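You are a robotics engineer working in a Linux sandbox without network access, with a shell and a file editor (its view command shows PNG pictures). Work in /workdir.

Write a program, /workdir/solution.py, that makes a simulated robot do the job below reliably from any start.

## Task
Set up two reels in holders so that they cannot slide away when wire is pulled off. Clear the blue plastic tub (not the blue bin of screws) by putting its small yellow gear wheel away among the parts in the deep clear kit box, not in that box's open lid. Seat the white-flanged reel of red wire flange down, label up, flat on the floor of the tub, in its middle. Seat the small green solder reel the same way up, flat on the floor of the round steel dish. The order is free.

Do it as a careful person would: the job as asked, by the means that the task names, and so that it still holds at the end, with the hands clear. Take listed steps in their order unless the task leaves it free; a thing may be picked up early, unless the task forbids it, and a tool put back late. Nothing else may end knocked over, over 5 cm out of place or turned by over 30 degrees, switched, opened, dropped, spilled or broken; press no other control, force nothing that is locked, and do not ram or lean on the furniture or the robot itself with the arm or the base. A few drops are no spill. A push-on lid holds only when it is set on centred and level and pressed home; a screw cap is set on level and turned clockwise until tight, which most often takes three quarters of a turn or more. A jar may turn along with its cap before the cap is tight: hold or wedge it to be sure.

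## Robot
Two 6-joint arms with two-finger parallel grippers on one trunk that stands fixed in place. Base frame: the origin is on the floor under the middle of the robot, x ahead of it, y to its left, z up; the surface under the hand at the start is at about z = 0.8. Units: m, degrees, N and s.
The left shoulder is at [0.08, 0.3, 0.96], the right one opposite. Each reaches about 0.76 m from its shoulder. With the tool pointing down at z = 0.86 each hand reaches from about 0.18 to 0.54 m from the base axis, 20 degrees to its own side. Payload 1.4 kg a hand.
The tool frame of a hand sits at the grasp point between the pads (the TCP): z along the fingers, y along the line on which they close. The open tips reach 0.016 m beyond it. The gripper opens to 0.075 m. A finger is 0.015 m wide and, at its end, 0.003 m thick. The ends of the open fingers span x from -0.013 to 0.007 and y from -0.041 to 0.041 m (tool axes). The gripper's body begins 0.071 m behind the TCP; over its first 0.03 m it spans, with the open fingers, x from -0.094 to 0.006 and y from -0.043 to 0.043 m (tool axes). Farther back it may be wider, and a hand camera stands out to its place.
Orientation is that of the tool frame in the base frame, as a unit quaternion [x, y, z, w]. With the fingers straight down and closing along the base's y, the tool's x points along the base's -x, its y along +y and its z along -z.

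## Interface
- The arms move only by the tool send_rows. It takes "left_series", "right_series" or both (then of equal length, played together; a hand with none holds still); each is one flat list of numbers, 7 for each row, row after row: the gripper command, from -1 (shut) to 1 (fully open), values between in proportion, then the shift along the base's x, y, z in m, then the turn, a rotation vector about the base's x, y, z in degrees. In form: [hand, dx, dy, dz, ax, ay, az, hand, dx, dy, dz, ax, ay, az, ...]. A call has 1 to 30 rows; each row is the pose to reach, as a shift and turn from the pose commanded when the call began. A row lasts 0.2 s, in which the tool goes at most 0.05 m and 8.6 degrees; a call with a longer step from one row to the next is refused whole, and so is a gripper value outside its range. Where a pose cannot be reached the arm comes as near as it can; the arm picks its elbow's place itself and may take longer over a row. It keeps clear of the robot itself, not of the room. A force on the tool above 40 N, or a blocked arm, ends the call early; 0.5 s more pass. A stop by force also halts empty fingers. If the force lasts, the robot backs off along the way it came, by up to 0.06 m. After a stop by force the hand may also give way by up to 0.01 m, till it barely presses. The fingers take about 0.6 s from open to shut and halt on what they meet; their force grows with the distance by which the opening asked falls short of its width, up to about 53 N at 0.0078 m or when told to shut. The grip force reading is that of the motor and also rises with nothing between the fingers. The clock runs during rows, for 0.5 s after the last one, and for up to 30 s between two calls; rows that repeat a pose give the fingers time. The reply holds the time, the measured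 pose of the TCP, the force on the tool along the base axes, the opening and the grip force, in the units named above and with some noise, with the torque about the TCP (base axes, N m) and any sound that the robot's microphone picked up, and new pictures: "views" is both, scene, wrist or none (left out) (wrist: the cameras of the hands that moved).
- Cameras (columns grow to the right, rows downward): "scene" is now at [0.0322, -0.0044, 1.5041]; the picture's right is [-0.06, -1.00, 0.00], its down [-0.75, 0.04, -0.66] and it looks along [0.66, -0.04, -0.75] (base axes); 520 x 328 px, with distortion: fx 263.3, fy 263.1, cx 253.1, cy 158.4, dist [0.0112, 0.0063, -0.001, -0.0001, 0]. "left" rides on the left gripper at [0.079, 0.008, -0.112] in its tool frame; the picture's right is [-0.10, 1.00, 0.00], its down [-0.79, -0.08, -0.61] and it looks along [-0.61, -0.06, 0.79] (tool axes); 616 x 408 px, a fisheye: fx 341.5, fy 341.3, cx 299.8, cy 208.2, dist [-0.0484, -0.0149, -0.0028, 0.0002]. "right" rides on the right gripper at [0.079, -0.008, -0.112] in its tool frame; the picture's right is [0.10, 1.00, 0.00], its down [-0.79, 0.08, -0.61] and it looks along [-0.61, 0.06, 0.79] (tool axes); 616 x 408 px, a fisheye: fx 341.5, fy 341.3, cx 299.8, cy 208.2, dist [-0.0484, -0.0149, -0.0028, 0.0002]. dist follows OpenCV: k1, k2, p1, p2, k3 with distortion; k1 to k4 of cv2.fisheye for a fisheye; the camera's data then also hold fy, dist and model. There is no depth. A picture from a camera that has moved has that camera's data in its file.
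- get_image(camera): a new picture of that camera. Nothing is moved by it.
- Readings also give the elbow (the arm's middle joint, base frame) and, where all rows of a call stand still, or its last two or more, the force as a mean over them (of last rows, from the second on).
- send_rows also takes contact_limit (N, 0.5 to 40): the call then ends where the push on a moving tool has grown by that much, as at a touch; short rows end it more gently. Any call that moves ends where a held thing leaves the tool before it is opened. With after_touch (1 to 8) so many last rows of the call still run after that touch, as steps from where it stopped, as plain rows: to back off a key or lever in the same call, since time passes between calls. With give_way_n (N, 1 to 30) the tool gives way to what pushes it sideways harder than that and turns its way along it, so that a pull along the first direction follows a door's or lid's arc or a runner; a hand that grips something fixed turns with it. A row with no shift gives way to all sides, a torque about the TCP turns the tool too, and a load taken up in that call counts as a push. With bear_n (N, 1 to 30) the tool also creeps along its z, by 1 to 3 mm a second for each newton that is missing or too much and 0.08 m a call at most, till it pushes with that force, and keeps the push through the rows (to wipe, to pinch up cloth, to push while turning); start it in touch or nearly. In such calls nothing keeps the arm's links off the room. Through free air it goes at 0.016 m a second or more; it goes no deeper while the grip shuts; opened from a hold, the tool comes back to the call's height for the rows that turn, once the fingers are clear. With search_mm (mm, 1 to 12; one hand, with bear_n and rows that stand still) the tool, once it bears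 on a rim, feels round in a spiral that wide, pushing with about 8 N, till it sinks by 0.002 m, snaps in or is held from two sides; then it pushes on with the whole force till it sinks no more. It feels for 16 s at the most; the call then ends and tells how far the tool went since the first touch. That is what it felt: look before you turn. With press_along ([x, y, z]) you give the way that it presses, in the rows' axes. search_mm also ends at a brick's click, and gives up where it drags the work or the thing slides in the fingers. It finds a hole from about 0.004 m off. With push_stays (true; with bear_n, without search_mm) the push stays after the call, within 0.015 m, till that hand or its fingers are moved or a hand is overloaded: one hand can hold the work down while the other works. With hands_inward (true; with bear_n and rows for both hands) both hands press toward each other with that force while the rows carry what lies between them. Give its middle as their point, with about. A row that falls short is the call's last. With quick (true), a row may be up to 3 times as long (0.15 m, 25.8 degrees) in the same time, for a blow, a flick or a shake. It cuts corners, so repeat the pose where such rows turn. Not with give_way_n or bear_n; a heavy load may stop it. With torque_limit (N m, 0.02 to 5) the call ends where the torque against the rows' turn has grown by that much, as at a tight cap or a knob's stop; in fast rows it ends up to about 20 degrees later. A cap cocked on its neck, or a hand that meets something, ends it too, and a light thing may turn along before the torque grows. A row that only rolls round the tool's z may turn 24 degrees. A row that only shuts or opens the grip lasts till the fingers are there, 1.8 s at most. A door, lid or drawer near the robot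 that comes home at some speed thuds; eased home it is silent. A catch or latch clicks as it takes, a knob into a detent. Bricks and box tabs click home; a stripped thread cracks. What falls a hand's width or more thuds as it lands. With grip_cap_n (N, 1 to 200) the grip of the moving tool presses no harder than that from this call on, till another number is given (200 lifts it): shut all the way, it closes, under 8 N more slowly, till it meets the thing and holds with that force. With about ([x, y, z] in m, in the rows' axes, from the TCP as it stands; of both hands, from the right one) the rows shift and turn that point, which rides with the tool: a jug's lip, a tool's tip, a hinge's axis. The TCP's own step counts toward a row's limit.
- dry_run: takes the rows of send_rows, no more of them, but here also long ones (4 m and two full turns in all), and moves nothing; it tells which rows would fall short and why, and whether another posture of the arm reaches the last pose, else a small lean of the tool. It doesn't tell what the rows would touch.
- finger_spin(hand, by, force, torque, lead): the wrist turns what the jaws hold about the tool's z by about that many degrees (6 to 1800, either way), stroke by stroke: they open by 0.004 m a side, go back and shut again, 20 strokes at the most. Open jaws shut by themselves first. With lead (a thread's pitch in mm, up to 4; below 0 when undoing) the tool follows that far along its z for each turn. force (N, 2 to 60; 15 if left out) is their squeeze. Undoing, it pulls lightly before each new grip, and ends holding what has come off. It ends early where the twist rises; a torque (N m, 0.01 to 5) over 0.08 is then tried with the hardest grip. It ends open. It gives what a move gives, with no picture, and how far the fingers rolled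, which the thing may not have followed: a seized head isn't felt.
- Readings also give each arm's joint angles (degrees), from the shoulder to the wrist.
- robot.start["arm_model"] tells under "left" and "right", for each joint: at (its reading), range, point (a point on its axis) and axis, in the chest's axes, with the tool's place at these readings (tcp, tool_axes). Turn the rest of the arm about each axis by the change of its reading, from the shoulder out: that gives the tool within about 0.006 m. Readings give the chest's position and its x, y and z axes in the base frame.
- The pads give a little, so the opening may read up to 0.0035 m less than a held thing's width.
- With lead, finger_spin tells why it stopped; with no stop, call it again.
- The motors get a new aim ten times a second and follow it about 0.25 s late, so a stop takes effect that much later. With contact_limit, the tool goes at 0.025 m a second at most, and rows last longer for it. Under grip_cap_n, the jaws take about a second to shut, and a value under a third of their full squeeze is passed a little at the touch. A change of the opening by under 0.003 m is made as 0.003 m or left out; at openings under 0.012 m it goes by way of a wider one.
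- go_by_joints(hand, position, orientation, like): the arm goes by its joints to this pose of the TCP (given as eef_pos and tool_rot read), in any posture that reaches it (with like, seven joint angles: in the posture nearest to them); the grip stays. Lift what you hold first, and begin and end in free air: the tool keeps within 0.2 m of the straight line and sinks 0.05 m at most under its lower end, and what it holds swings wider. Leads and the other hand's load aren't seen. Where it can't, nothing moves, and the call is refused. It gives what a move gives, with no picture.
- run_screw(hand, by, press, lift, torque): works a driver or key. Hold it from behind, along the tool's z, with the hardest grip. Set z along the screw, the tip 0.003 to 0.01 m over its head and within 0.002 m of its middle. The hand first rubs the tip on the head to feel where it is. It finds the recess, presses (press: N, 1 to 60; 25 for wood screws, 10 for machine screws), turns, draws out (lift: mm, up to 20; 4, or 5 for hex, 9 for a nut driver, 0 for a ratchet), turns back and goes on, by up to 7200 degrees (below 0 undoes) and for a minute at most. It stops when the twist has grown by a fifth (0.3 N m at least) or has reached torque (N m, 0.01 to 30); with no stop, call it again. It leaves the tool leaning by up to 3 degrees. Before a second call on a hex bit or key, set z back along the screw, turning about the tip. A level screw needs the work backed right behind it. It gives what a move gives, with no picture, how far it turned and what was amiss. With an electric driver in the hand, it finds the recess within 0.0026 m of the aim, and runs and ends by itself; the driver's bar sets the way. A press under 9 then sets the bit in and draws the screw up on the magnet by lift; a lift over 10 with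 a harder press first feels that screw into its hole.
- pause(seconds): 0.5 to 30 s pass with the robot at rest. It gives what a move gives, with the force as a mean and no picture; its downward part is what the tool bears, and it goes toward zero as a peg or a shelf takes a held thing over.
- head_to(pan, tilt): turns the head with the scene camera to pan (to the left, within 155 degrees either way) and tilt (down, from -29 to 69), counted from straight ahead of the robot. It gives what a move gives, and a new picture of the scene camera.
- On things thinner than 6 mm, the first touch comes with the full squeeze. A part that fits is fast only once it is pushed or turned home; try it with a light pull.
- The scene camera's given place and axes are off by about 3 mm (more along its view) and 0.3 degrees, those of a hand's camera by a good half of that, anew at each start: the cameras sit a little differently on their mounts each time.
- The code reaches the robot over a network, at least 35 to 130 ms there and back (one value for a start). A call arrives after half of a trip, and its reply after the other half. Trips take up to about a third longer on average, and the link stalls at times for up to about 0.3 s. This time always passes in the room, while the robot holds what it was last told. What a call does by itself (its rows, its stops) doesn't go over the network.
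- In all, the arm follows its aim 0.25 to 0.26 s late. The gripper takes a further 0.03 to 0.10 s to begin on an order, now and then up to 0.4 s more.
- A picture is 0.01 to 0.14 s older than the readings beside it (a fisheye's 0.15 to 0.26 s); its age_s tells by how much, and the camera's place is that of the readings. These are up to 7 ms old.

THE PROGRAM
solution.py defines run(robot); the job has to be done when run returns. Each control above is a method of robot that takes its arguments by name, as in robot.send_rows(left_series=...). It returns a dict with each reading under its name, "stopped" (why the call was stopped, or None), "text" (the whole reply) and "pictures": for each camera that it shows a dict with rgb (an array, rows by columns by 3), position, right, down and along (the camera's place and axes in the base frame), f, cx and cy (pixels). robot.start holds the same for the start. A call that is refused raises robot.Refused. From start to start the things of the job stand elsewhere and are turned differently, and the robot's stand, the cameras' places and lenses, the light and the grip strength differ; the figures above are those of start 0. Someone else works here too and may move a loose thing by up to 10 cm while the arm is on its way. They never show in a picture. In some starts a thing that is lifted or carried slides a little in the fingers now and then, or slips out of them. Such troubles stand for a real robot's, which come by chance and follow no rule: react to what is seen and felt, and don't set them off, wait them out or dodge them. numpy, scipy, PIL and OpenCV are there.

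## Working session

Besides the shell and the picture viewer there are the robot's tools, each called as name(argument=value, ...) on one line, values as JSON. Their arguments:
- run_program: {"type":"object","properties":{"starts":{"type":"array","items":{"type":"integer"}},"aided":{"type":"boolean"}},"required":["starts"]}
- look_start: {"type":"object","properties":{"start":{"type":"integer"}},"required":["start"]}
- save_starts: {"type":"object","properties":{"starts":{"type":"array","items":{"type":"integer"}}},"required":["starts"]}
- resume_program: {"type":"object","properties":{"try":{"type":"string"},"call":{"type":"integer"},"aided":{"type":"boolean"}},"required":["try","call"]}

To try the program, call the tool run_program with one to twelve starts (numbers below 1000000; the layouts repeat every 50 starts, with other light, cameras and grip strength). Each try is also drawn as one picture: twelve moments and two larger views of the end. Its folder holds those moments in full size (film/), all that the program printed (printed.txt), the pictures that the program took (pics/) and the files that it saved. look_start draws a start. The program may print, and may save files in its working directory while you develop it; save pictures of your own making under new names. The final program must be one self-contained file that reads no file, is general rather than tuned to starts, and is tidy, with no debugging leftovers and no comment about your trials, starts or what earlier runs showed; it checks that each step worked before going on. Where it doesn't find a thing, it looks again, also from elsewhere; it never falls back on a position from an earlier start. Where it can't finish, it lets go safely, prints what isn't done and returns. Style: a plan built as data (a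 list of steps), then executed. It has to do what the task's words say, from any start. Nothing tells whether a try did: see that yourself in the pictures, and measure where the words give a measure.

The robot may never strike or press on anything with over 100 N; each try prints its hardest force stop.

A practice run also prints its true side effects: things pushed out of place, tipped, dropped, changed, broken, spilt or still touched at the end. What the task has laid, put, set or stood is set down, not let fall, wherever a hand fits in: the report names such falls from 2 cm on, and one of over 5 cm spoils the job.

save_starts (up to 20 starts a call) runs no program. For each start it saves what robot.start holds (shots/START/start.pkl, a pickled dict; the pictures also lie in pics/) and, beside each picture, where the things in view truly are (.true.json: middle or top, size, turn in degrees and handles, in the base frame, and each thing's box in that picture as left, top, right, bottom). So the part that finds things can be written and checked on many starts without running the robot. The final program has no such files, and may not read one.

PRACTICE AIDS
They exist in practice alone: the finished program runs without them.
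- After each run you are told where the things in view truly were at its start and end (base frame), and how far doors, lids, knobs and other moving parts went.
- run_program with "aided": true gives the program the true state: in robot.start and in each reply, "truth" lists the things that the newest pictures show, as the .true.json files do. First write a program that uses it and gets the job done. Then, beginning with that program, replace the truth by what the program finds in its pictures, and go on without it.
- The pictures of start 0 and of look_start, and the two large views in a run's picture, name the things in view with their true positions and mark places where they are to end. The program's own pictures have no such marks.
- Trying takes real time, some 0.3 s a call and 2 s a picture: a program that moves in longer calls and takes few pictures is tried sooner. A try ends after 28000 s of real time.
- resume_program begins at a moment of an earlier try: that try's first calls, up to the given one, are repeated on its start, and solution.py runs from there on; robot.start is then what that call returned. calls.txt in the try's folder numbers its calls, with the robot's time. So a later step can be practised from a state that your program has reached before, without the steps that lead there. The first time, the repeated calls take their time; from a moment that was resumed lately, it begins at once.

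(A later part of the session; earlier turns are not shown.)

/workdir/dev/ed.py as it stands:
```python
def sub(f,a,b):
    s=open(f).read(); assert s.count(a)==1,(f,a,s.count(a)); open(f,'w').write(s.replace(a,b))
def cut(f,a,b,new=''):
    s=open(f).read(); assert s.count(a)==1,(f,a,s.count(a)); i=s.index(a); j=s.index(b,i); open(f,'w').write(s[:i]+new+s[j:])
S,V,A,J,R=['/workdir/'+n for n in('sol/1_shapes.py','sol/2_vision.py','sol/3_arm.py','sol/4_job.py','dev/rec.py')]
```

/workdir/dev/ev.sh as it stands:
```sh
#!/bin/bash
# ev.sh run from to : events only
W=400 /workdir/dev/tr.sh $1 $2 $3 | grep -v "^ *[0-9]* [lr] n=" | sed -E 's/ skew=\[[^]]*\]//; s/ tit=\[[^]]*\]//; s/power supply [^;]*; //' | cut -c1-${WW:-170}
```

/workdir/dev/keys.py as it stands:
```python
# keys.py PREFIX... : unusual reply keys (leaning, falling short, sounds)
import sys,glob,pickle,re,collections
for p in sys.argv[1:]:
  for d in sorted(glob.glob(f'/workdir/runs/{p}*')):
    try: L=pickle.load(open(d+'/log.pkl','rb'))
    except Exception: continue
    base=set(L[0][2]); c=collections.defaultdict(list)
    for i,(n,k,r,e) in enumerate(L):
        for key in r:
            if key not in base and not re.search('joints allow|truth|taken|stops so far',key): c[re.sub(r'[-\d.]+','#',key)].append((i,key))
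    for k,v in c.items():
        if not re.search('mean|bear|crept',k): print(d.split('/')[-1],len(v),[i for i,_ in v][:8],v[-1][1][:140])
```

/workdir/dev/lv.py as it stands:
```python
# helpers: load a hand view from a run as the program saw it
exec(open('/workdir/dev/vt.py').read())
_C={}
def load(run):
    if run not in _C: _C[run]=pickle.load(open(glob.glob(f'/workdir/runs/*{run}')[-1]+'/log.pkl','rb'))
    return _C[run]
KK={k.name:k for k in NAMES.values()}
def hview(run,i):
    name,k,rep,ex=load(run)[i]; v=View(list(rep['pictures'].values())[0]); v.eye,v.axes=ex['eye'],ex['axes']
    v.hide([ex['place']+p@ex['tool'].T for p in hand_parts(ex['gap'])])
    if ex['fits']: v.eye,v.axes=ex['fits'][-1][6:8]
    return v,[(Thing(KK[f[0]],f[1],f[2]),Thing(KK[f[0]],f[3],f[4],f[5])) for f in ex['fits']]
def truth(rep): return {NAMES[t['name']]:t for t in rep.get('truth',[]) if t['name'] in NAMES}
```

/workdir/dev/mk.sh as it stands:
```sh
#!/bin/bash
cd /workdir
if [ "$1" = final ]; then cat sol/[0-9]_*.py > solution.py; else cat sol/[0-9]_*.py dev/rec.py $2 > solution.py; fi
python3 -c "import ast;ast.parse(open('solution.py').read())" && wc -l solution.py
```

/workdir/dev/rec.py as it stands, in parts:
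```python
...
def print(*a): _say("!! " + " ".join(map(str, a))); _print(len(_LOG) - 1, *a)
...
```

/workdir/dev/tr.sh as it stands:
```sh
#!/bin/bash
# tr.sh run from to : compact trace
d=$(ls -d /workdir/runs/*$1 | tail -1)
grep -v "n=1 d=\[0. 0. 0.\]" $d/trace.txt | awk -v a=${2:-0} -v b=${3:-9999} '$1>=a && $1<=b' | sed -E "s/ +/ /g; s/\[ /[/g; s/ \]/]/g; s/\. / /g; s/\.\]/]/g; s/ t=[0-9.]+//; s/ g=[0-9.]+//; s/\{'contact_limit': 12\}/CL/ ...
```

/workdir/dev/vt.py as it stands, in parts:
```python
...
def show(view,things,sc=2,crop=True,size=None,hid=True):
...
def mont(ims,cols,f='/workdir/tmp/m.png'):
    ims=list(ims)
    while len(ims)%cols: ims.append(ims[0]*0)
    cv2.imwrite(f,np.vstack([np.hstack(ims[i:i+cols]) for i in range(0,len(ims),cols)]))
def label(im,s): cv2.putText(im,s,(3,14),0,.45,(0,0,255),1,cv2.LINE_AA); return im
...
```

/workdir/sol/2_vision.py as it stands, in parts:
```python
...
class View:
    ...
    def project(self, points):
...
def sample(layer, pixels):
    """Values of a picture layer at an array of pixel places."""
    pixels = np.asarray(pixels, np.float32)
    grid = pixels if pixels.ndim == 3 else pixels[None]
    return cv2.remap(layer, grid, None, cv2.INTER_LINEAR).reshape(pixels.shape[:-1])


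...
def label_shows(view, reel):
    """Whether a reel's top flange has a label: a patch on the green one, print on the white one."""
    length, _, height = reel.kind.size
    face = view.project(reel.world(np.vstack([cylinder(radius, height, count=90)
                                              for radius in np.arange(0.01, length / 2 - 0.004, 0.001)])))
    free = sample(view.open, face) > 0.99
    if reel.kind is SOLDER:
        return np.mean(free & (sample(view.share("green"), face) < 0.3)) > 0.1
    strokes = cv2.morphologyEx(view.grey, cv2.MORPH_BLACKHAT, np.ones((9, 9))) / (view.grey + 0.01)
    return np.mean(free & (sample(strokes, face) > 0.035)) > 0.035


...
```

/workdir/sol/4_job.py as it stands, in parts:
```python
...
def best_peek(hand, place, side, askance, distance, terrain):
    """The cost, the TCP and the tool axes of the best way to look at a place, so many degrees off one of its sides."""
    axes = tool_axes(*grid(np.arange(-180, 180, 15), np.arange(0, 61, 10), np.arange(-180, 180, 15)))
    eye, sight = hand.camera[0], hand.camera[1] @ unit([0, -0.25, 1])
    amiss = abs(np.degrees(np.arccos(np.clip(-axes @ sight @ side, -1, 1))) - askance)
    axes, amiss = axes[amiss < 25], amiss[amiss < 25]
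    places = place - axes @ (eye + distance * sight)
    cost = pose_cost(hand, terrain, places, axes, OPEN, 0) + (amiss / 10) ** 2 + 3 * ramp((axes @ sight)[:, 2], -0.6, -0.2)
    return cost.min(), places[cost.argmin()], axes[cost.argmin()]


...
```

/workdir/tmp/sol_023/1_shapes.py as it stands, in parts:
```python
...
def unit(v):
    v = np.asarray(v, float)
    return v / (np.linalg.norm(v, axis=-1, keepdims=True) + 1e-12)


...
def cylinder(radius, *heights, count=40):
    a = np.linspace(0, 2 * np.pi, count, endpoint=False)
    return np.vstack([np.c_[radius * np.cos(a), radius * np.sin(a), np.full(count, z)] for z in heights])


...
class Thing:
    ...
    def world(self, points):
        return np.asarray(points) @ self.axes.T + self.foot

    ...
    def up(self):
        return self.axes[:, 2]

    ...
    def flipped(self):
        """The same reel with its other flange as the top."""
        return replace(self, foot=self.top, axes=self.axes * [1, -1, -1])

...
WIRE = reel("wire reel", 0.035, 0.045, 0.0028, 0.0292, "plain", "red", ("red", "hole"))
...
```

run_program(starts=[21,26,25], aided=true)

```text
start 21: the program ran to its end; ended at 767 s after 545 calls; force stops 0; side effects: wire reel red on the floor; wire reel red was dropped, not set down; picture: runs/025_start21/film.png
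truly, at the start (base frame, m): gear wheel middle [0.53, -0.08, 0.809], turned -180.0 degrees; deep kit box middle [0.764, -0.085, 0.827], turned 157.0 degrees; wire reel middle [0.446, -0.235, 0.822], turned 65.0 degrees; plastic cell tub middle [0.53, -0.08, 0.818], turned -180.0 degrees; solder reel middle [0.42, 0.066, 0.813], turned -143.0 degrees; dish top [0.57, 0.192, 0.814], turned -96.0 degrees; marker pen middle [0.38, -0.41, 0.809], turned -100.0 degrees; voltage knob middle [0.533, -0.427, 0.884], turned to 0.0 degrees (shut 0.0, open 270.0); output button middle [0.571, -0.379, 0.829], slid to -0.0 (shut 0.0, open 0.003); supply power button middle [0.59, -0.346, 0.829], slid to -0.0 (shut 0.0, open 0.003); steel parts dish middle [0.57, 0.192, 0.815], turned -96.0 degrees; cross screwdriver middle [0.608, 0.385, 0.815], turned -87.0 degrees; bench power supply middle [0.611, -0.42, 0.864], turned -120.0 degrees; masking tape middle [0.45, -0.57, 0.812], turned -180.0 degrees; hex key middle [0.657, 0.455, 0.802], turned -100.0 degrees; deep kit box catch middle [0.651, -0.084, 0.854], turned to 90.0 degrees (shut 0.0, open 90.0)
truly, at the end (base frame, m): gear wheel middle [0.724, -0.096, 0.843], turned -160.0 degrees; deep kit box middle [0.764, -0.085, 0.827], turned 157.0 degrees; wire reel middle [0.255, -0.407, 0.022], turned -75.0 degrees; plastic cell tub middle [0.532, -0.058, 0.818], turned -177.0 degrees; solder reel middle [0.42, 0.066, 0.813], turned -143.0 degrees; dish top [0.57, 0.192, 0.814], turned -96.0 degrees; marker pen middle [0.38, -0.41, 0.809], turned -100.0 degrees; voltage knob middle [0.533, -0.427, 0.884], turned to 0.0 degrees (shut 0.0, open 270.0); masking tape middle [0.45, -0.57, 0.812], turned -180.0 degrees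; output button middle [0.571, -0.379, 0.829], slid to -0.0 (shut 0.0, open 0.003); supply power button middle [0.59, -0.346, 0.829], slid to -0.0 (shut 0.0, open 0.003); bench power supply middle [0.611, -0.42, 0.864], turned -120.0 degrees; cross screwdriver middle [0.608, 0.385, 0.815], turned -87.0 degrees; wire offcut middle [0.432, -0.715, 0.802], turned -80.0 degrees; steel parts dish middle [0.57, 0.192, 0.815], turned -96.0 degrees; hex key middle [0.657, 0.455, 0.802], turned -100.0 degrees
truly, parts that move: voltage knob turns from 0 (shut) to 270 (open) degrees: 0 at the start, 0 to 0 on the way, 0 at the end; output button slides from 0 (shut) to 3 (open) mm: -0 at the start, -0 to -0 on the way, -0 at the end; supply power button slides from 0 (shut) to 3 (open) mm: -0 at the start, -0 to -0 on the way, -0 at the end; deep kit box catch turns from 0 (shut) to 90 (open) degrees: 90 at the start, 90 to 90 on the way, 90 at the end; deep kit box catch turns from 0 (shut) to 90 (open) degrees: 90 at the start, 90 to 90 on the way, 90 at the end; deep kit box catch turns from 0 (shut) to 90 (open) degrees: 90 at the start, 90 to 90 on the way, 90 at the end; thumb stick turns from -25 (shut) to 25 (open) degrees: -0 at the start, -0 to -0 on the way, 0 at the end; servo horn turns from -90 (shut) to 90 (open) degrees: -0 at the start, -0 to -0 on the way, -0 at the end
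105 DROP 54 mm off, foot [ 531.9 -127.1  864. ]
107 wire reel in the tub, try 1: the wire reel slipped out of the fingers
189 wire reel in the tub, try 2: the wire reel slipped out of the fingers
280 CYCLE 0 ok
335 DROP 45 mm off, foot [496.  -70.8 859.9]
337 wire reel in the tub, try 1: dropped
392 wire reel in the tub, try 2: the wire reel is nowhere to be seen
440 wire reel in the tub, try 3: the wire reel is nowhere to be seen
488 wire reel in the tub, try 4: the wire reel is nowhere to be seen
537 wire reel in the tub, try 5: the wire reel is nowhere to be seen
545 CYCLE 1 ['the wire reel is nowhere to be seen']

start 26: the program ran to its end; ended at 1289 s after 1051 calls; force stops 0; side effects: wire reel red tipped; wire reel red on the floor; wire reel red was dropped, not set down; picture: runs/025_start26/film.png
truly, at the start (base frame, m): gear wheel middle [0.48, -0.08, 0.809], turned -180.0 degrees; deep kit box middle [0.714, -0.085, 0.827], turned 157.0 degrees; wire reel middle [0.526, -0.244, 0.822], turned 50.0 degrees; plastic cell tub middle [0.48, -0.08, 0.818], turned -180.0 degrees; solder reel middle [0.417, 0.248, 0.813], turned 114.0 degrees; dish top [0.561, 0.196, 0.814], turned -3.0 degrees; marker pen middle [0.33, -0.41, 0.809], turned -100.0 degrees; voltage knob middle [0.483, -0.427, 0.884], turned to 0.0 degrees (shut 0.0, open 270.0); supply power button middle [0.54, -0.346, 0.829], slid to -0.0 (shut 0.0, open 0.003); cross screwdriver middle [0.558, 0.385, 0.815], turned -87.0 degrees; steel parts dish middle [0.561, 0.196, 0.815], turned -3.0 degrees; bench power supply middle [0.561, -0.42, 0.864], turned -120.0 degrees; hex key middle [0.607, 0.455, 0.802], turned -100.0 degrees; masking tape middle [0.4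, -0.57, 0.812], turned -180.0 degrees; deep kit box catch middle [0.601, -0.084, 0.854], turned to 90.0 degrees (shut 0.0, open 90.0); servo plug middle [0.616, -0.088, 0.857], turned 167.0 degrees
truly, at the end (base frame, m): gear wheel middle [0.676, -0.096, 0.843], turned -171.0 degrees; deep kit box middle [0.714, -0.085, 0.827], turned 157.0 degrees; plastic cell tub middle [0.475, -0.077, 0.818], turned -180.0 degrees; solder reel middle [0.417, 0.248, 0.813], turned 114.0 degrees; dish top [0.561, 0.196, 0.814], turned -3.0 degrees; marker pen middle [0.33, -0.41, 0.809], turned -100.0 degrees; voltage knob middle [0.483, -0.427, 0.884], turned to 0.0 degrees (shut 0.0, open 270.0); masking tape middle [0.4, -0.57, 0.812], turned -180.0 degrees; output button middle [0.521, -0.379, 0.829], slid to -0.0 (shut 0.0, open 0.003); bench power supply middle [0.561, -0.42, 0.864], turned -120.0 degrees; supply power button middle [0.54, -0.346, 0.829], slid to -0.0 (shut 0.0, open 0.003); cross screwdriver middle [0.558, 0.385, 0.815], turned -87.0 degrees; wire offcut middle [0.382, -0.715, 0.802], turned -80.0 degrees; hex key middle [0.607, 0.455, 0.802], turned -100.0 degrees; wire offcut middle [0.451, -0.692, 0.802], turned -150.0 degrees; glass fuse middle [0.596, 0.55, 0.802], turned -90.0 degrees
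truly, parts that move: voltage knob turns from 0 (shut) to 270 (open) degrees: 0 at the start, 0 to 0 on the way, 0 at the end; supply power button slides from 0 (shut) to 3 (open) mm: -0 at the start, -0 to -0 on the way, -0 at the end; deep kit box catch turns from 0 (shut) to 90 (open) degrees: 90 at the start, 90 to 90 on the way, 90 at the end; servo horn turns from -90 (shut) to 90 (open) degrees: -0 at the start, -0 to -0 on the way, -0 at the end; output button slides from 0 (shut) to 3 (open) mm: -0 at the start, -0 to -0 on the way, -0 at the end; deep kit box catch turns from 0 (shut) to 90 (open) degrees: 90 at the start, 90 to 90 on the way, 90 at the end; deep kit box catch turns from 0 (shut) to 90 (open) degrees: 90 at the start, 90 to 90 on the way, 90 at the end; thumb stick turns from -25 (shut) to 25 (open) degrees: -0 at the start, -0 to -0 on the way, 0 at the end
107 DROP 61 mm off, foot [ 473.  -134.   861.5]
109 wire reel in the tub, try 1: the wire reel slipped out of the fingers
304 wire reel in the tub, try 2: the right hand met something on its way
399 wire reel in the tub, try 3: the right hand met something on its way
662 CYCLE 0 ok
694 DROP 49 mm off, foot [ 504.9 -103.6  869.2]
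696 wire reel in the tub, try 1: the wire reel slipped out of the fingers
779 CYCLE 1 ok
812 DROP 53 mm off, foot [ 496.5 -114.9  860.2]
814 wire reel in the tub, try 1: dropped
873 wire reel in the tub, try 2: the wire reel is nowhere to be seen
928 wire reel in the tub, try 3: the wire reel is nowhere to be seen
984 wire reel in the tub, try 4: the wire reel is nowhere to be seen
1044 wire reel in the tub, try 5: the wire reel is nowhere to be seen
1051 CYCLE 2 ['the wire reel is nowhere to be seen']

start 25: the program ran to its end; ended at 774 s after 708 calls; force stops 0; side effects: none; picture: runs/025_start25/film.png
truly, at the start (base frame, m): gear wheel middle [0.53, -0.03, 0.809], turned -180.0 degrees; deep kit box middle [0.764, -0.035, 0.827], turned 157.0 degrees; wire reel middle [0.399, -0.18, 0.822], turned 130.0 degrees; plastic cell tub middle [0.53, -0.03, 0.818], turned -180.0 degrees; solder reel middle [0.385, 0.279, 0.813], turned 18.0 degrees; dish top [0.455, 0.125, 0.814], turned -33.0 degrees; marker pen middle [0.38, -0.36, 0.809], turned -100.0 degrees; output button middle [0.571, -0.329, 0.829], slid to -0.0 (shut 0.0, open 0.003); supply power button middle [0.59, -0.296, 0.829], slid to -0.0 (shut 0.0, open 0.003); steel parts dish middle [0.455, 0.125, 0.815], turned -33.0 degrees; bench power supply middle [0.611, -0.37, 0.864], turned -120.0 degrees; masking tape middle [0.45, -0.52, 0.812], turned -180.0 degrees; cross screwdriver middle [0.608, 0.435, 0.815], turned -87.0 degrees; hex key middle [0.657, 0.505, 0.802], turned -100.0 degrees; wire offcut middle [0.501, -0.642, 0.802], turned -150.0 degrees; deep kit box catch middle [0.651, -0.034, 0.854], turned to 90.0 degrees (shut 0.0, open 90.0)
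truly, at the end (base frame, m): gear wheel middle [0.727, -0.047, 0.843], turned -173.0 degrees; deep kit box middle [0.764, -0.035, 0.827], turned 157.0 degrees; wire reel middle [0.541, -0.02, 0.826], turned 83.0 degrees; plastic cell tub middle [0.539, -0.02, 0.818], turned 180.0 degrees; solder reel middle [0.385, 0.279, 0.813], turned 18.0 degrees; dish top [0.455, 0.125, 0.814], turned -33.0 degrees; marker pen middle [0.38, -0.36, 0.809], turned -100.0 degrees; masking tape middle [0.45, -0.52, 0.812], turned -180.0 degrees; voltage knob middle [0.533, -0.377, 0.884], turned to 0.0 degrees (shut 0.0, open 270.0); wire offcut middle [0.432, -0.665, 0.802], turned -80.0 degrees; output button middle [0.571, -0.329, 0.829], slid to -0.0 (shut 0.0, open 0.003); bench power supply middle [0.611, -0.37, 0.864], turned -120.0 degrees; supply power button middle [0.59, -0.296, 0.829], slid to -0.0 (shut 0.0, open 0.003); cross screwdriver middle [0.608, 0.435, 0.815], turned -87.0 degrees; steel parts dish middle [0.455, 0.125, 0.815], turned -33.0 degrees
truly, parts that move: output button slides from 0 (shut) to 3 (open) mm: -0 at the start, -0 to -0 on the way, -0 at the end; supply power button slides from 0 (shut) to 3 (open) mm: -0 at the start, -0 to -0 on the way, -0 at the end; deep kit box catch turns from 0 (shut) to 90 (open) degrees: 90 at the start, 90 to 90 on the way, 90 at the end; voltage knob turns from 0 (shut) to 270 (open) degrees: 0 at the start, 0 to 0 on the way, 0 at the end; deep kit box catch turns from 0 (shut) to 90 (open) degrees: 90 at the start, 90 to 90 on the way, 90 at the end; deep kit box catch turns from 0 (shut) to 90 (open) degrees: 90 at the start, 90 to 90 on the way, 90 at the end; thumb stick turns from -25 (shut) to 25 (open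) degrees: -0 at the start, -0 to -0 on the way, -0 at the end; servo horn turns from -90 (shut) to 90 (open) degrees: -0 at the start, -0 to -0 on the way, -0 at the end
106 DROP 56 mm off, foot [520.8 -74.8 860.2]
108 wire reel in the tub, try 1: the wire reel slipped out of the fingers
356 CYCLE 0 ok
402 DROP 16 mm off, foot [521.2 -26.4 857.9]
404 wire reel in the tub, try 1: the wire reel slipped out of the fingers
511 CYCLE 1 ok
550 DROP 69 mm off, foot [470.5 -43.  860.3]
552 wire reel in the tub, try 1: the wire reel slipped out of the fingers
708 CYCLE 2 ok
```

```bash
cd /workdir; python3 dev/keys.py 025 | cut -c1-200; dev/ev.sh 025_start26 110 664 | grep -E "INSPECT|!!|== (pick|let_go|put_back|inspect)|best_release" | cut -c1-130 | uniq; W=170 dev/tr.sh 025_start26 300 305;  W=170 dev/tr.sh 025_start26 395 400
```

```text
025_start21 1 [53] right hand out of reach, approached as far as the arm can
025_start21 1 [189] stopped in row 14 (right hand)
025_start21 1 [345] heard
025_start26 9 [57, 130, 261, 303, 306, 398, 399, 401] right hand out of reach, approached as far as the arm can
025_start26 1 [821] heard
118 == inspect
125 INSPECT mid=[477.5 -194.3 833.4] up=[4.4 99.9 1]
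158 == pick
167 best_release right cost=0.2 head=16 tilt=52 roll=0
176 best_release right cost=0.2 head=16 tilt=52 roll=-0
187 == let_go
194 == inspect
201 INSPECT mid=[370.1 -237.5 823.3] up=[-0 -0 -100]
218 == pick
225 best_release right cost=1.4 head=-84 tilt=27 roll=-178
233 best_release right cost=1.4 head=-84 tilt=27 roll=-179
245 == let_go
254 == inspect
266 INSPECT mid=[502.1 -231.8 837.2] up=[12.1 -99.2 2.1]
288 == pick
297 best_release right cost=0.9 head=112 tilt=19 roll=178
304 !! wire reel in the tub, try 2: the right hand met something on its way
304 == put_back
319 == let_go
339 == inspect
347 INSPECT mid=[501.4 -238.3 834.1] up=[10.2 -99.5 -1.2]
381 == pick
392 best_release right cost=0.9 head=111 tilt=18 roll=-177
399 !! wire reel in the tub, try 3: the right hand met something on its way
399 == put_back
414 == let_go
435 == inspect
443 INSPECT mid=[499.9 -241 834.3] up=[12 -99.3 -1.4]
477 == pick
484 best_release right cost=1.7 head=-67 tilt=20 roll=-0
493 best_release right cost=1.7 head=-67 tilt=20 roll=-0
504 == let_go
511 == inspect
522 INSPECT mid=[363.1 -209.3 832.6] up=[33.9 -94.1 -0.5]
545 == pick
551 best_release right cost=0.2 head=10 tilt=50 roll=1
562 best_release right cost=0.2 head=9 tilt=49 roll=1
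573 == let_go
581 == inspect
588 INSPECT mid=[508.5 -228.8 822.7] up=[0 0 100]
606 == pick
613 best_release right cost=1.2 head=32 tilt=11 roll=-1
622 best_release right cost=1.2 head=34 tilt=11 roll=-0
648 == let_go
662 !! CYCLE 0 ok
300 r n=1 d=[-0.5 0 10] w=[-0.1 0.2 -0] err=[-0.3 0.3 -0.5] at=[494.7 -209.2 875.2] F=[4.2 1.7 -3] gap=68.3 
301 r n=1 d=[-0.1 -0.2 10] w=[0.1 -0.1 -0] err=[1.1 0.4 1.1] at=[495.7 -209 886.3] F=[-5.6 -3 -4] gap=68.3 
302 r n=1 d=[-0.7 -0.3 9.7] w=[0.1 -0.1 -0] err=[-0.8 -0.5 -0.2] at=[494.2 -209.8 895.8] F=[0.4 0.4 -2.4] gap=68.3 
303 r n=30 d=[-116 4 -3.7] w=[7.5 -15.7 -159.3] err=[109.6 2.2 12.4] at=[487.8 -203.6 904.5] F=[-7 -3.4 -2.6] gap=68.3 ['right hand out of reach, approached as far as the
304 r n=5 d=[-2.4 0.1 -15.8] w=[0.2 -0.3 -3.3] err=[0.1 0.4 1.8] at=[485.5 -203.1 890.5] F=[-8.4 -5.2 -1.3] gap=68.3 
304 !! wire reel in the tub, try 2: the right hand met something on its way
304 == put_back
305 r n=1 d=[0 0 6] w=[0 0 0] err=[0.7 -0.1 -5.2] at=[486.2 -203.2 891.3] F=[1 1.1 -1.5] gap=68.3 
395 r n=1 d=[-0.5 -0.5 10] w=[0 0 0] err=[0.3 0.5 0.7] at=[495 -211 869.4] F=[-0.2 0.2 -4.1] gap=67.9 
396 r n=1 d=[-0.4 -0.5 10] w=[0 0 0] err=[1 -0.2 -0.2] at=[495.6 -211.7 879.2] F=[5.4 3.5 -3.5] gap=67.9 
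397 r n=1 d=[-0.7 -0.1 10] w=[-0.1 0.1 -0] err=[-0.1 -0.5 -0.8] at=[494.8 -212.3 888.4] F=[2.9 1.2 -3.7] gap=67.9 
398 r n=30 d=[-116.2 -3.5 -1.2] w=[2.7 -17.4 -162.2] err=[107.6 6.7 13.4] at=[486.2 -209.1 900.6] F=[-2.7 -0.5 -0.8] gap=67.9 ['right hand out of reach, approached as far
399 r n=6 d=[-4.1 -0.1 -15.2] w=[0.1 -0.6 -5.7] err=[0.3 -2.7 11.5] at=[482.4 -211.9 896.9] F=[-3.3 -1.7 -2.1] gap=67.9 ['right hand out of reach, approached as far as th
399 !! wire reel in the tub, try 3: the right hand met something on its way
399 == put_back
400 r n=1 d=[0 0 6] w=[0 0 0] err=[0.4 -1.1 -5.5] at=[482.8 -213 897.4] F=[2 1.3 -1.9] gap=67.9 
```

```bash
cd /workdir && python3 - <<'E'
exec(open('/workdir/dev/lv.py').read())
ims=[]
for run,I in (('025_start26',(125,201,266,347,443,522,588)),):
  for i in I:
    v,F=hview(run,i); t=F[-1][1]; t=t if (v.eye-t.middle)@t.up>0 else t.flipped()
    face=v.project(t.world(np.vstack([cylinder(r,.045,count=90) for r in np.arange(.01,.031,.001)])))
    strokes = cv2.morphologyEx(v.grey, cv2.MORPH_BLACKHAT, np.ones((9, 9))) / (v.grey + 0.01)
    ims.append(label(show(v,[t],2,size=(380,300),hid=False),f'{i} {np.mean(sample(strokes,face)>.035):.3f}'))
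mont(ims,4)
E
```

```text
(no output)
```

View /workdir/tmp/m.png

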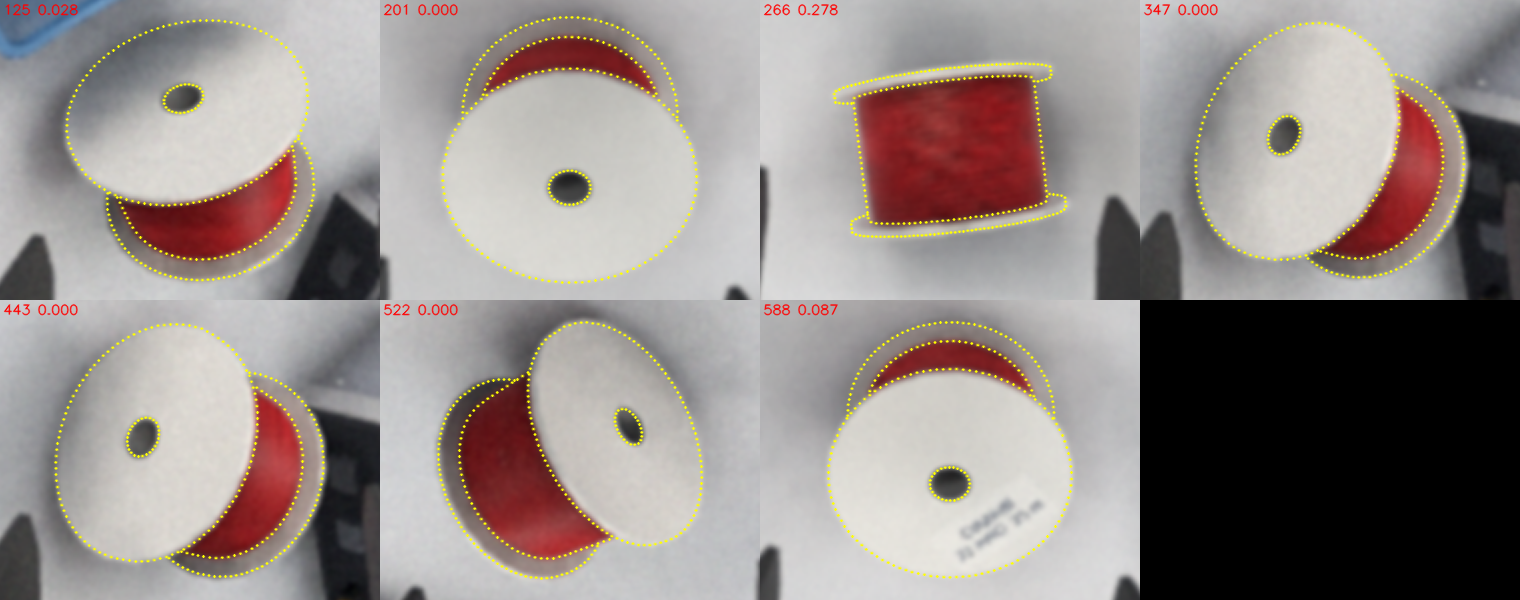

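```bash
cd /workdir && cat > dev/t_label2.py <<'E'
exec(open('/workdir/dev/lv.py').read())
import re,os
ims=[]
for d in sorted(glob.glob('/workdir/runs/02[0-5]_*')+glob.glob('/workdir/runs/01[5-9]_*')):
    run=d.split('/')[-1]
    if not os.path.exists(d+'/trace.txt'): continue
    for l in open(d+'/trace.txt'):
        if 'INSPECT' not in l: continue
        i=int(l.split()[0]); v,F=hview(run,i); t=F[-1][1]
        if t.kind is not WIRE: continue
        t=t if (v.eye-t.middle)@t.up>0 else t.flipped()
        face=v.project(t.world(np.vstack([cylinder(r,.045,count=90) for r in np.arange(.01,.031,.001)])))
        bh=cv2.morphologyEx(v.grey, cv2.MORPH_BLACKHAT, np.ones((9, 9)))
        a=sample(bh/(v.grey+.01),face); b=sample(bh,face); c=sample(bh/np.sqrt(v.grey+.01),face)
        off=np.degrees(np.arccos(t.up@unit(v.eye-t.top)))
        im=label(show(v,[t],1,size=(170,150),hid=False)*0+cv2.getRectSubPix(np.clip(v.rgb[:,:,::-1]*200,0,255).astype(np.uint8),(170,150),tuple(map(float,v.project(t.top)[0]))),f'{off:.0f} {np.mean(a>.035)*100:.1f} {np.mean(b>.035)*100:.1f} {np.mean(c>.05)*100:.1f}')
        ims.append(im)
    _C.clear()
mont(ims,8); print(len(ims))
E
python3 dev/t_label2.py
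```

```text
42
```

View /workdir/tmp/m.png

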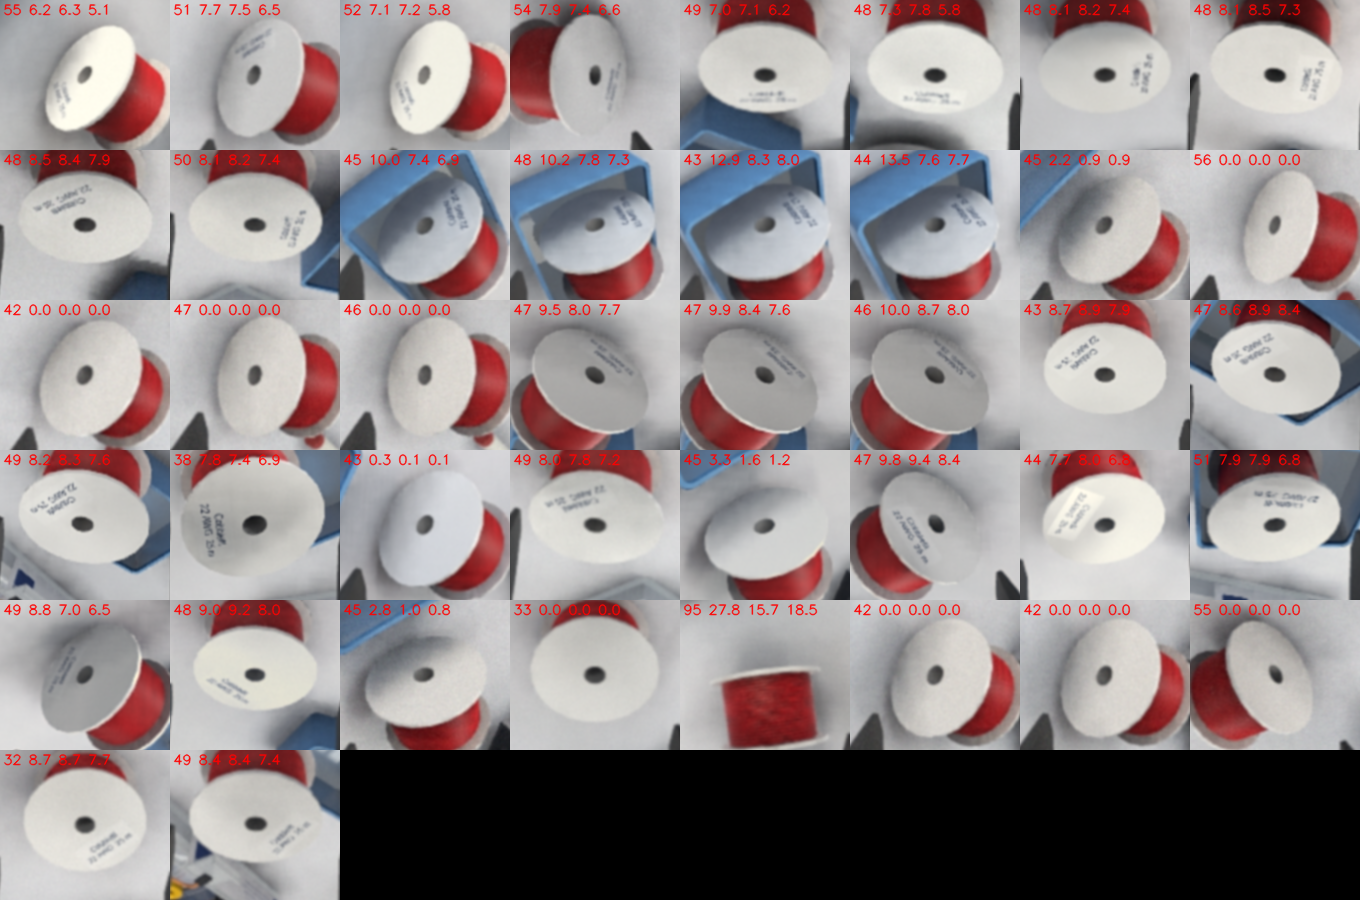

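```bash
cd /workdir && dev/ev.sh 025_start26 118 266 | grep -v "left cost" | grep -v "^... ==" | cut -c1-150; python3 - <<'E'
exec(open('/workdir/dev/lv.py').read())
for i in (125,266):
    v,F=hview('025_start26',i); print(i,v.eye*1000)
L=load('025_start26')
for i in (187,192,199,245,250,264):
    for k in range(i,0,-1):
        if L[k][0]=='get_image': t=truth(L[k][2]).get(WIRE); print(k,t and (t['centre'],t.get('tilt'))); break
E
```

```text
123 fallen True s=0.99/0.65 mid=[477.5 -194.3 833.4] moved=[-0.8 -10.1 1] up=[4.4 99.9 1]
125 INSPECT mid=[477.5 -194.3 833.4] up=[4.4 99.9 1]
125 best_grasp right cost=10.4 head=-90 tilt=29 roll=-178
125 best_grasp right cost=11.0 head=-90 tilt=29 roll=-178
125 best_grasp right cost=9.3 head=88 tilt=36 roll=1
125 best_grasp right cost=10.4 head=-90 tilt=29 roll=-178
132 fallen True s=0.96/0.57 mid=[476 -187.6 835.2] moved=[-1.5 6.8 1.8] up=[2.6 99.6 -8]
132 best_grasp right cost=24.2 head=-82 tilt=35 roll=-169
141 fallen True s=0.91/0.52 mid=[474.8 -184.2 833.7] moved=[-1.2 3.4 -1.4] up=[1.6 98.7 -16]
144 fallen True s=0.91/0.54 mid=[474.6 -182.7 833.5] moved=[-0.3 1.5 -0.2] up=[2.6 98.9 -14.3]
147 fallen True s=0.96/0.51 mid=[474.5 -183.9 833.9] moved=[-0.1 -1.1 0.4] up=[2.7 98.6 -16.2]
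158 fallen True s=0.98/0.43 mid=[475.1 -182.5 836] moved=[0.6 1.4 2] up=[1.1 99.6 -8.8]
167 held s=0.98 top=[-4.4 0.6 0.6] up=[-49.6 0 -28.7] foot=[473.9 -207.2 847.5] lean=94.5
167 best_release right cost=0.2 head=16 tilt=52 roll=0
176 held s=0.97 top=[-4.8 0 0.6] up=[-49.6 -0.1 -28.7] foot=[353 -244.3 846] lean=10.2
176 best_release right cost=0.2 head=16 tilt=52 roll=-0
180 held s=0.98 top=[-4.8 -0.1 0.5] up=[-49.3 -0.1 -29.2] foot=[356.7 -239.8 830.2] lean=7.6
184 held s=0.93 top=[-6.6 -0.5 5.6] up=[-49.3 0.5 -29.3] foot=[359.3 -241.2 812] lean=8.3
187 held s=0.93 top=[-6.6 -0.5 6.7] up=[-49.7 0.5 -28.5] foot=[374.5 -238.6 809.5] lean=5.4
199 see wire reel s=0.97/0.47 at=[370.1 -237.5 800.8] moved=[-4.5 1.1 -8.7]
201 INSPECT mid=[370.1 -237.5 823.3] up=[-0 -0 -100]
201 best_grasp right cost=145.5 head=-169 tilt=25 roll=-180
201 best_grasp right cost=35.8 head=-84 tilt=35 roll=180
201 best_grasp right cost=7.3 head=16 tilt=50 roll=0
201 best_grasp right cost=7.3 head=16 tilt=50 roll=0
205 see wire reel s=0.99/0.55 at=[370.6 -239.2 809.3] moved=[0.6 -1.7 8.5]
205 best_grasp right cost=5.4 head=16 tilt=50 roll=0
212 see wire reel s=0.97/0.57 at=[371.2 -238.4 809.3] moved=[0.5 0.9 0]
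218 see wire reel s=0.96/0.60 at=[372.7 -235.9 808.3] moved=[1.5 2.5 -1]
225 held s=0.97 top=[-4 0.1 -1.3] up=[-45.5 0.6 -34.9] foot=[371.4 -238.7 817.7] lean=0.1
225 best_release right cost=1.4 head=-84 tilt=27 roll=-178
233 held s=0.98 top=[-3.8 0.8 -0.8] up=[-45.5 0.5 -34.9] foot=[508.5 -247.1 874] lean=76.4
233 best_release right cost=1.4 head=-84 tilt=27 roll=-179
238 held s=0.97 top=[-3.7 0.5 -0.8] up=[-45.5 0.4 -34.9] foot=[502.7 -252.5 859.5] lean=80.0
242 held s=0.97 top=[-3.5 0.5 -0.6] up=[-45.5 0.4 -34.8] foot=[499.8 -252.5 844.1] lean=79.9
245 held s=0.97 top=[-3.6 0.6 -0.9] up=[-45.5 0.5 -34.9] foot=[503.2 -253.9 836.4] lean=81.1
264 fallen True s=0.98/0.51 mid=[502.1 -231.8 837.2] moved=[1 -0.1 -2.7] up=[-12.1 99.2 -2.1]
266 INSPECT mid=[502.1 -231.8 837.2] up=[12.1 -99.2 2.1]
266 best_grasp right cost=35.6 head=39 tilt=68 roll=-78
266 best_grasp right cost=34.5 head=39 tilt=68 roll=-78
266 best_grasp right cost=8.5 head=-81 tilt=31 roll=-178
266 best_grasp right cost=8.5 head=-81 tilt=31 roll=-178
125 [429.9 -31.1 961.1]
266 [ 487.8 -232.3 1057.6]
187 ([0.37, -0.241, 0.824], 177)
187 ([0.37, -0.241, 0.824], 177)
199 ([0.37, -0.24, 0.822], 180)
245 ([0.503, -0.238, 0.839], 102)
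245 ([0.503, -0.238, 0.839], 102)
264 ([0.5, -0.235, 0.834], 90)
```

```bash
cd /workdir && cat > /tmp/e.py <<'E'
exec(open('/workdir/dev/ed.py').read())
sub(V,"np.arange(0.01, length / 2 - 0.004, 0.001)","np.arange(0.01, length / 2 - 0.0045, 0.001)")
sub(V,"np.ones((9, 9))) / (view.grey + 0.01)\n","np.ones((9, 9)))\n")
sub(J,"axes[amiss < 25], amiss[amiss < 25]","axes[amiss < 16], amiss[amiss < 16]")
E
python3 /tmp/e.py; dev/mk.sh dev
```

```text
1643 solution.py
```

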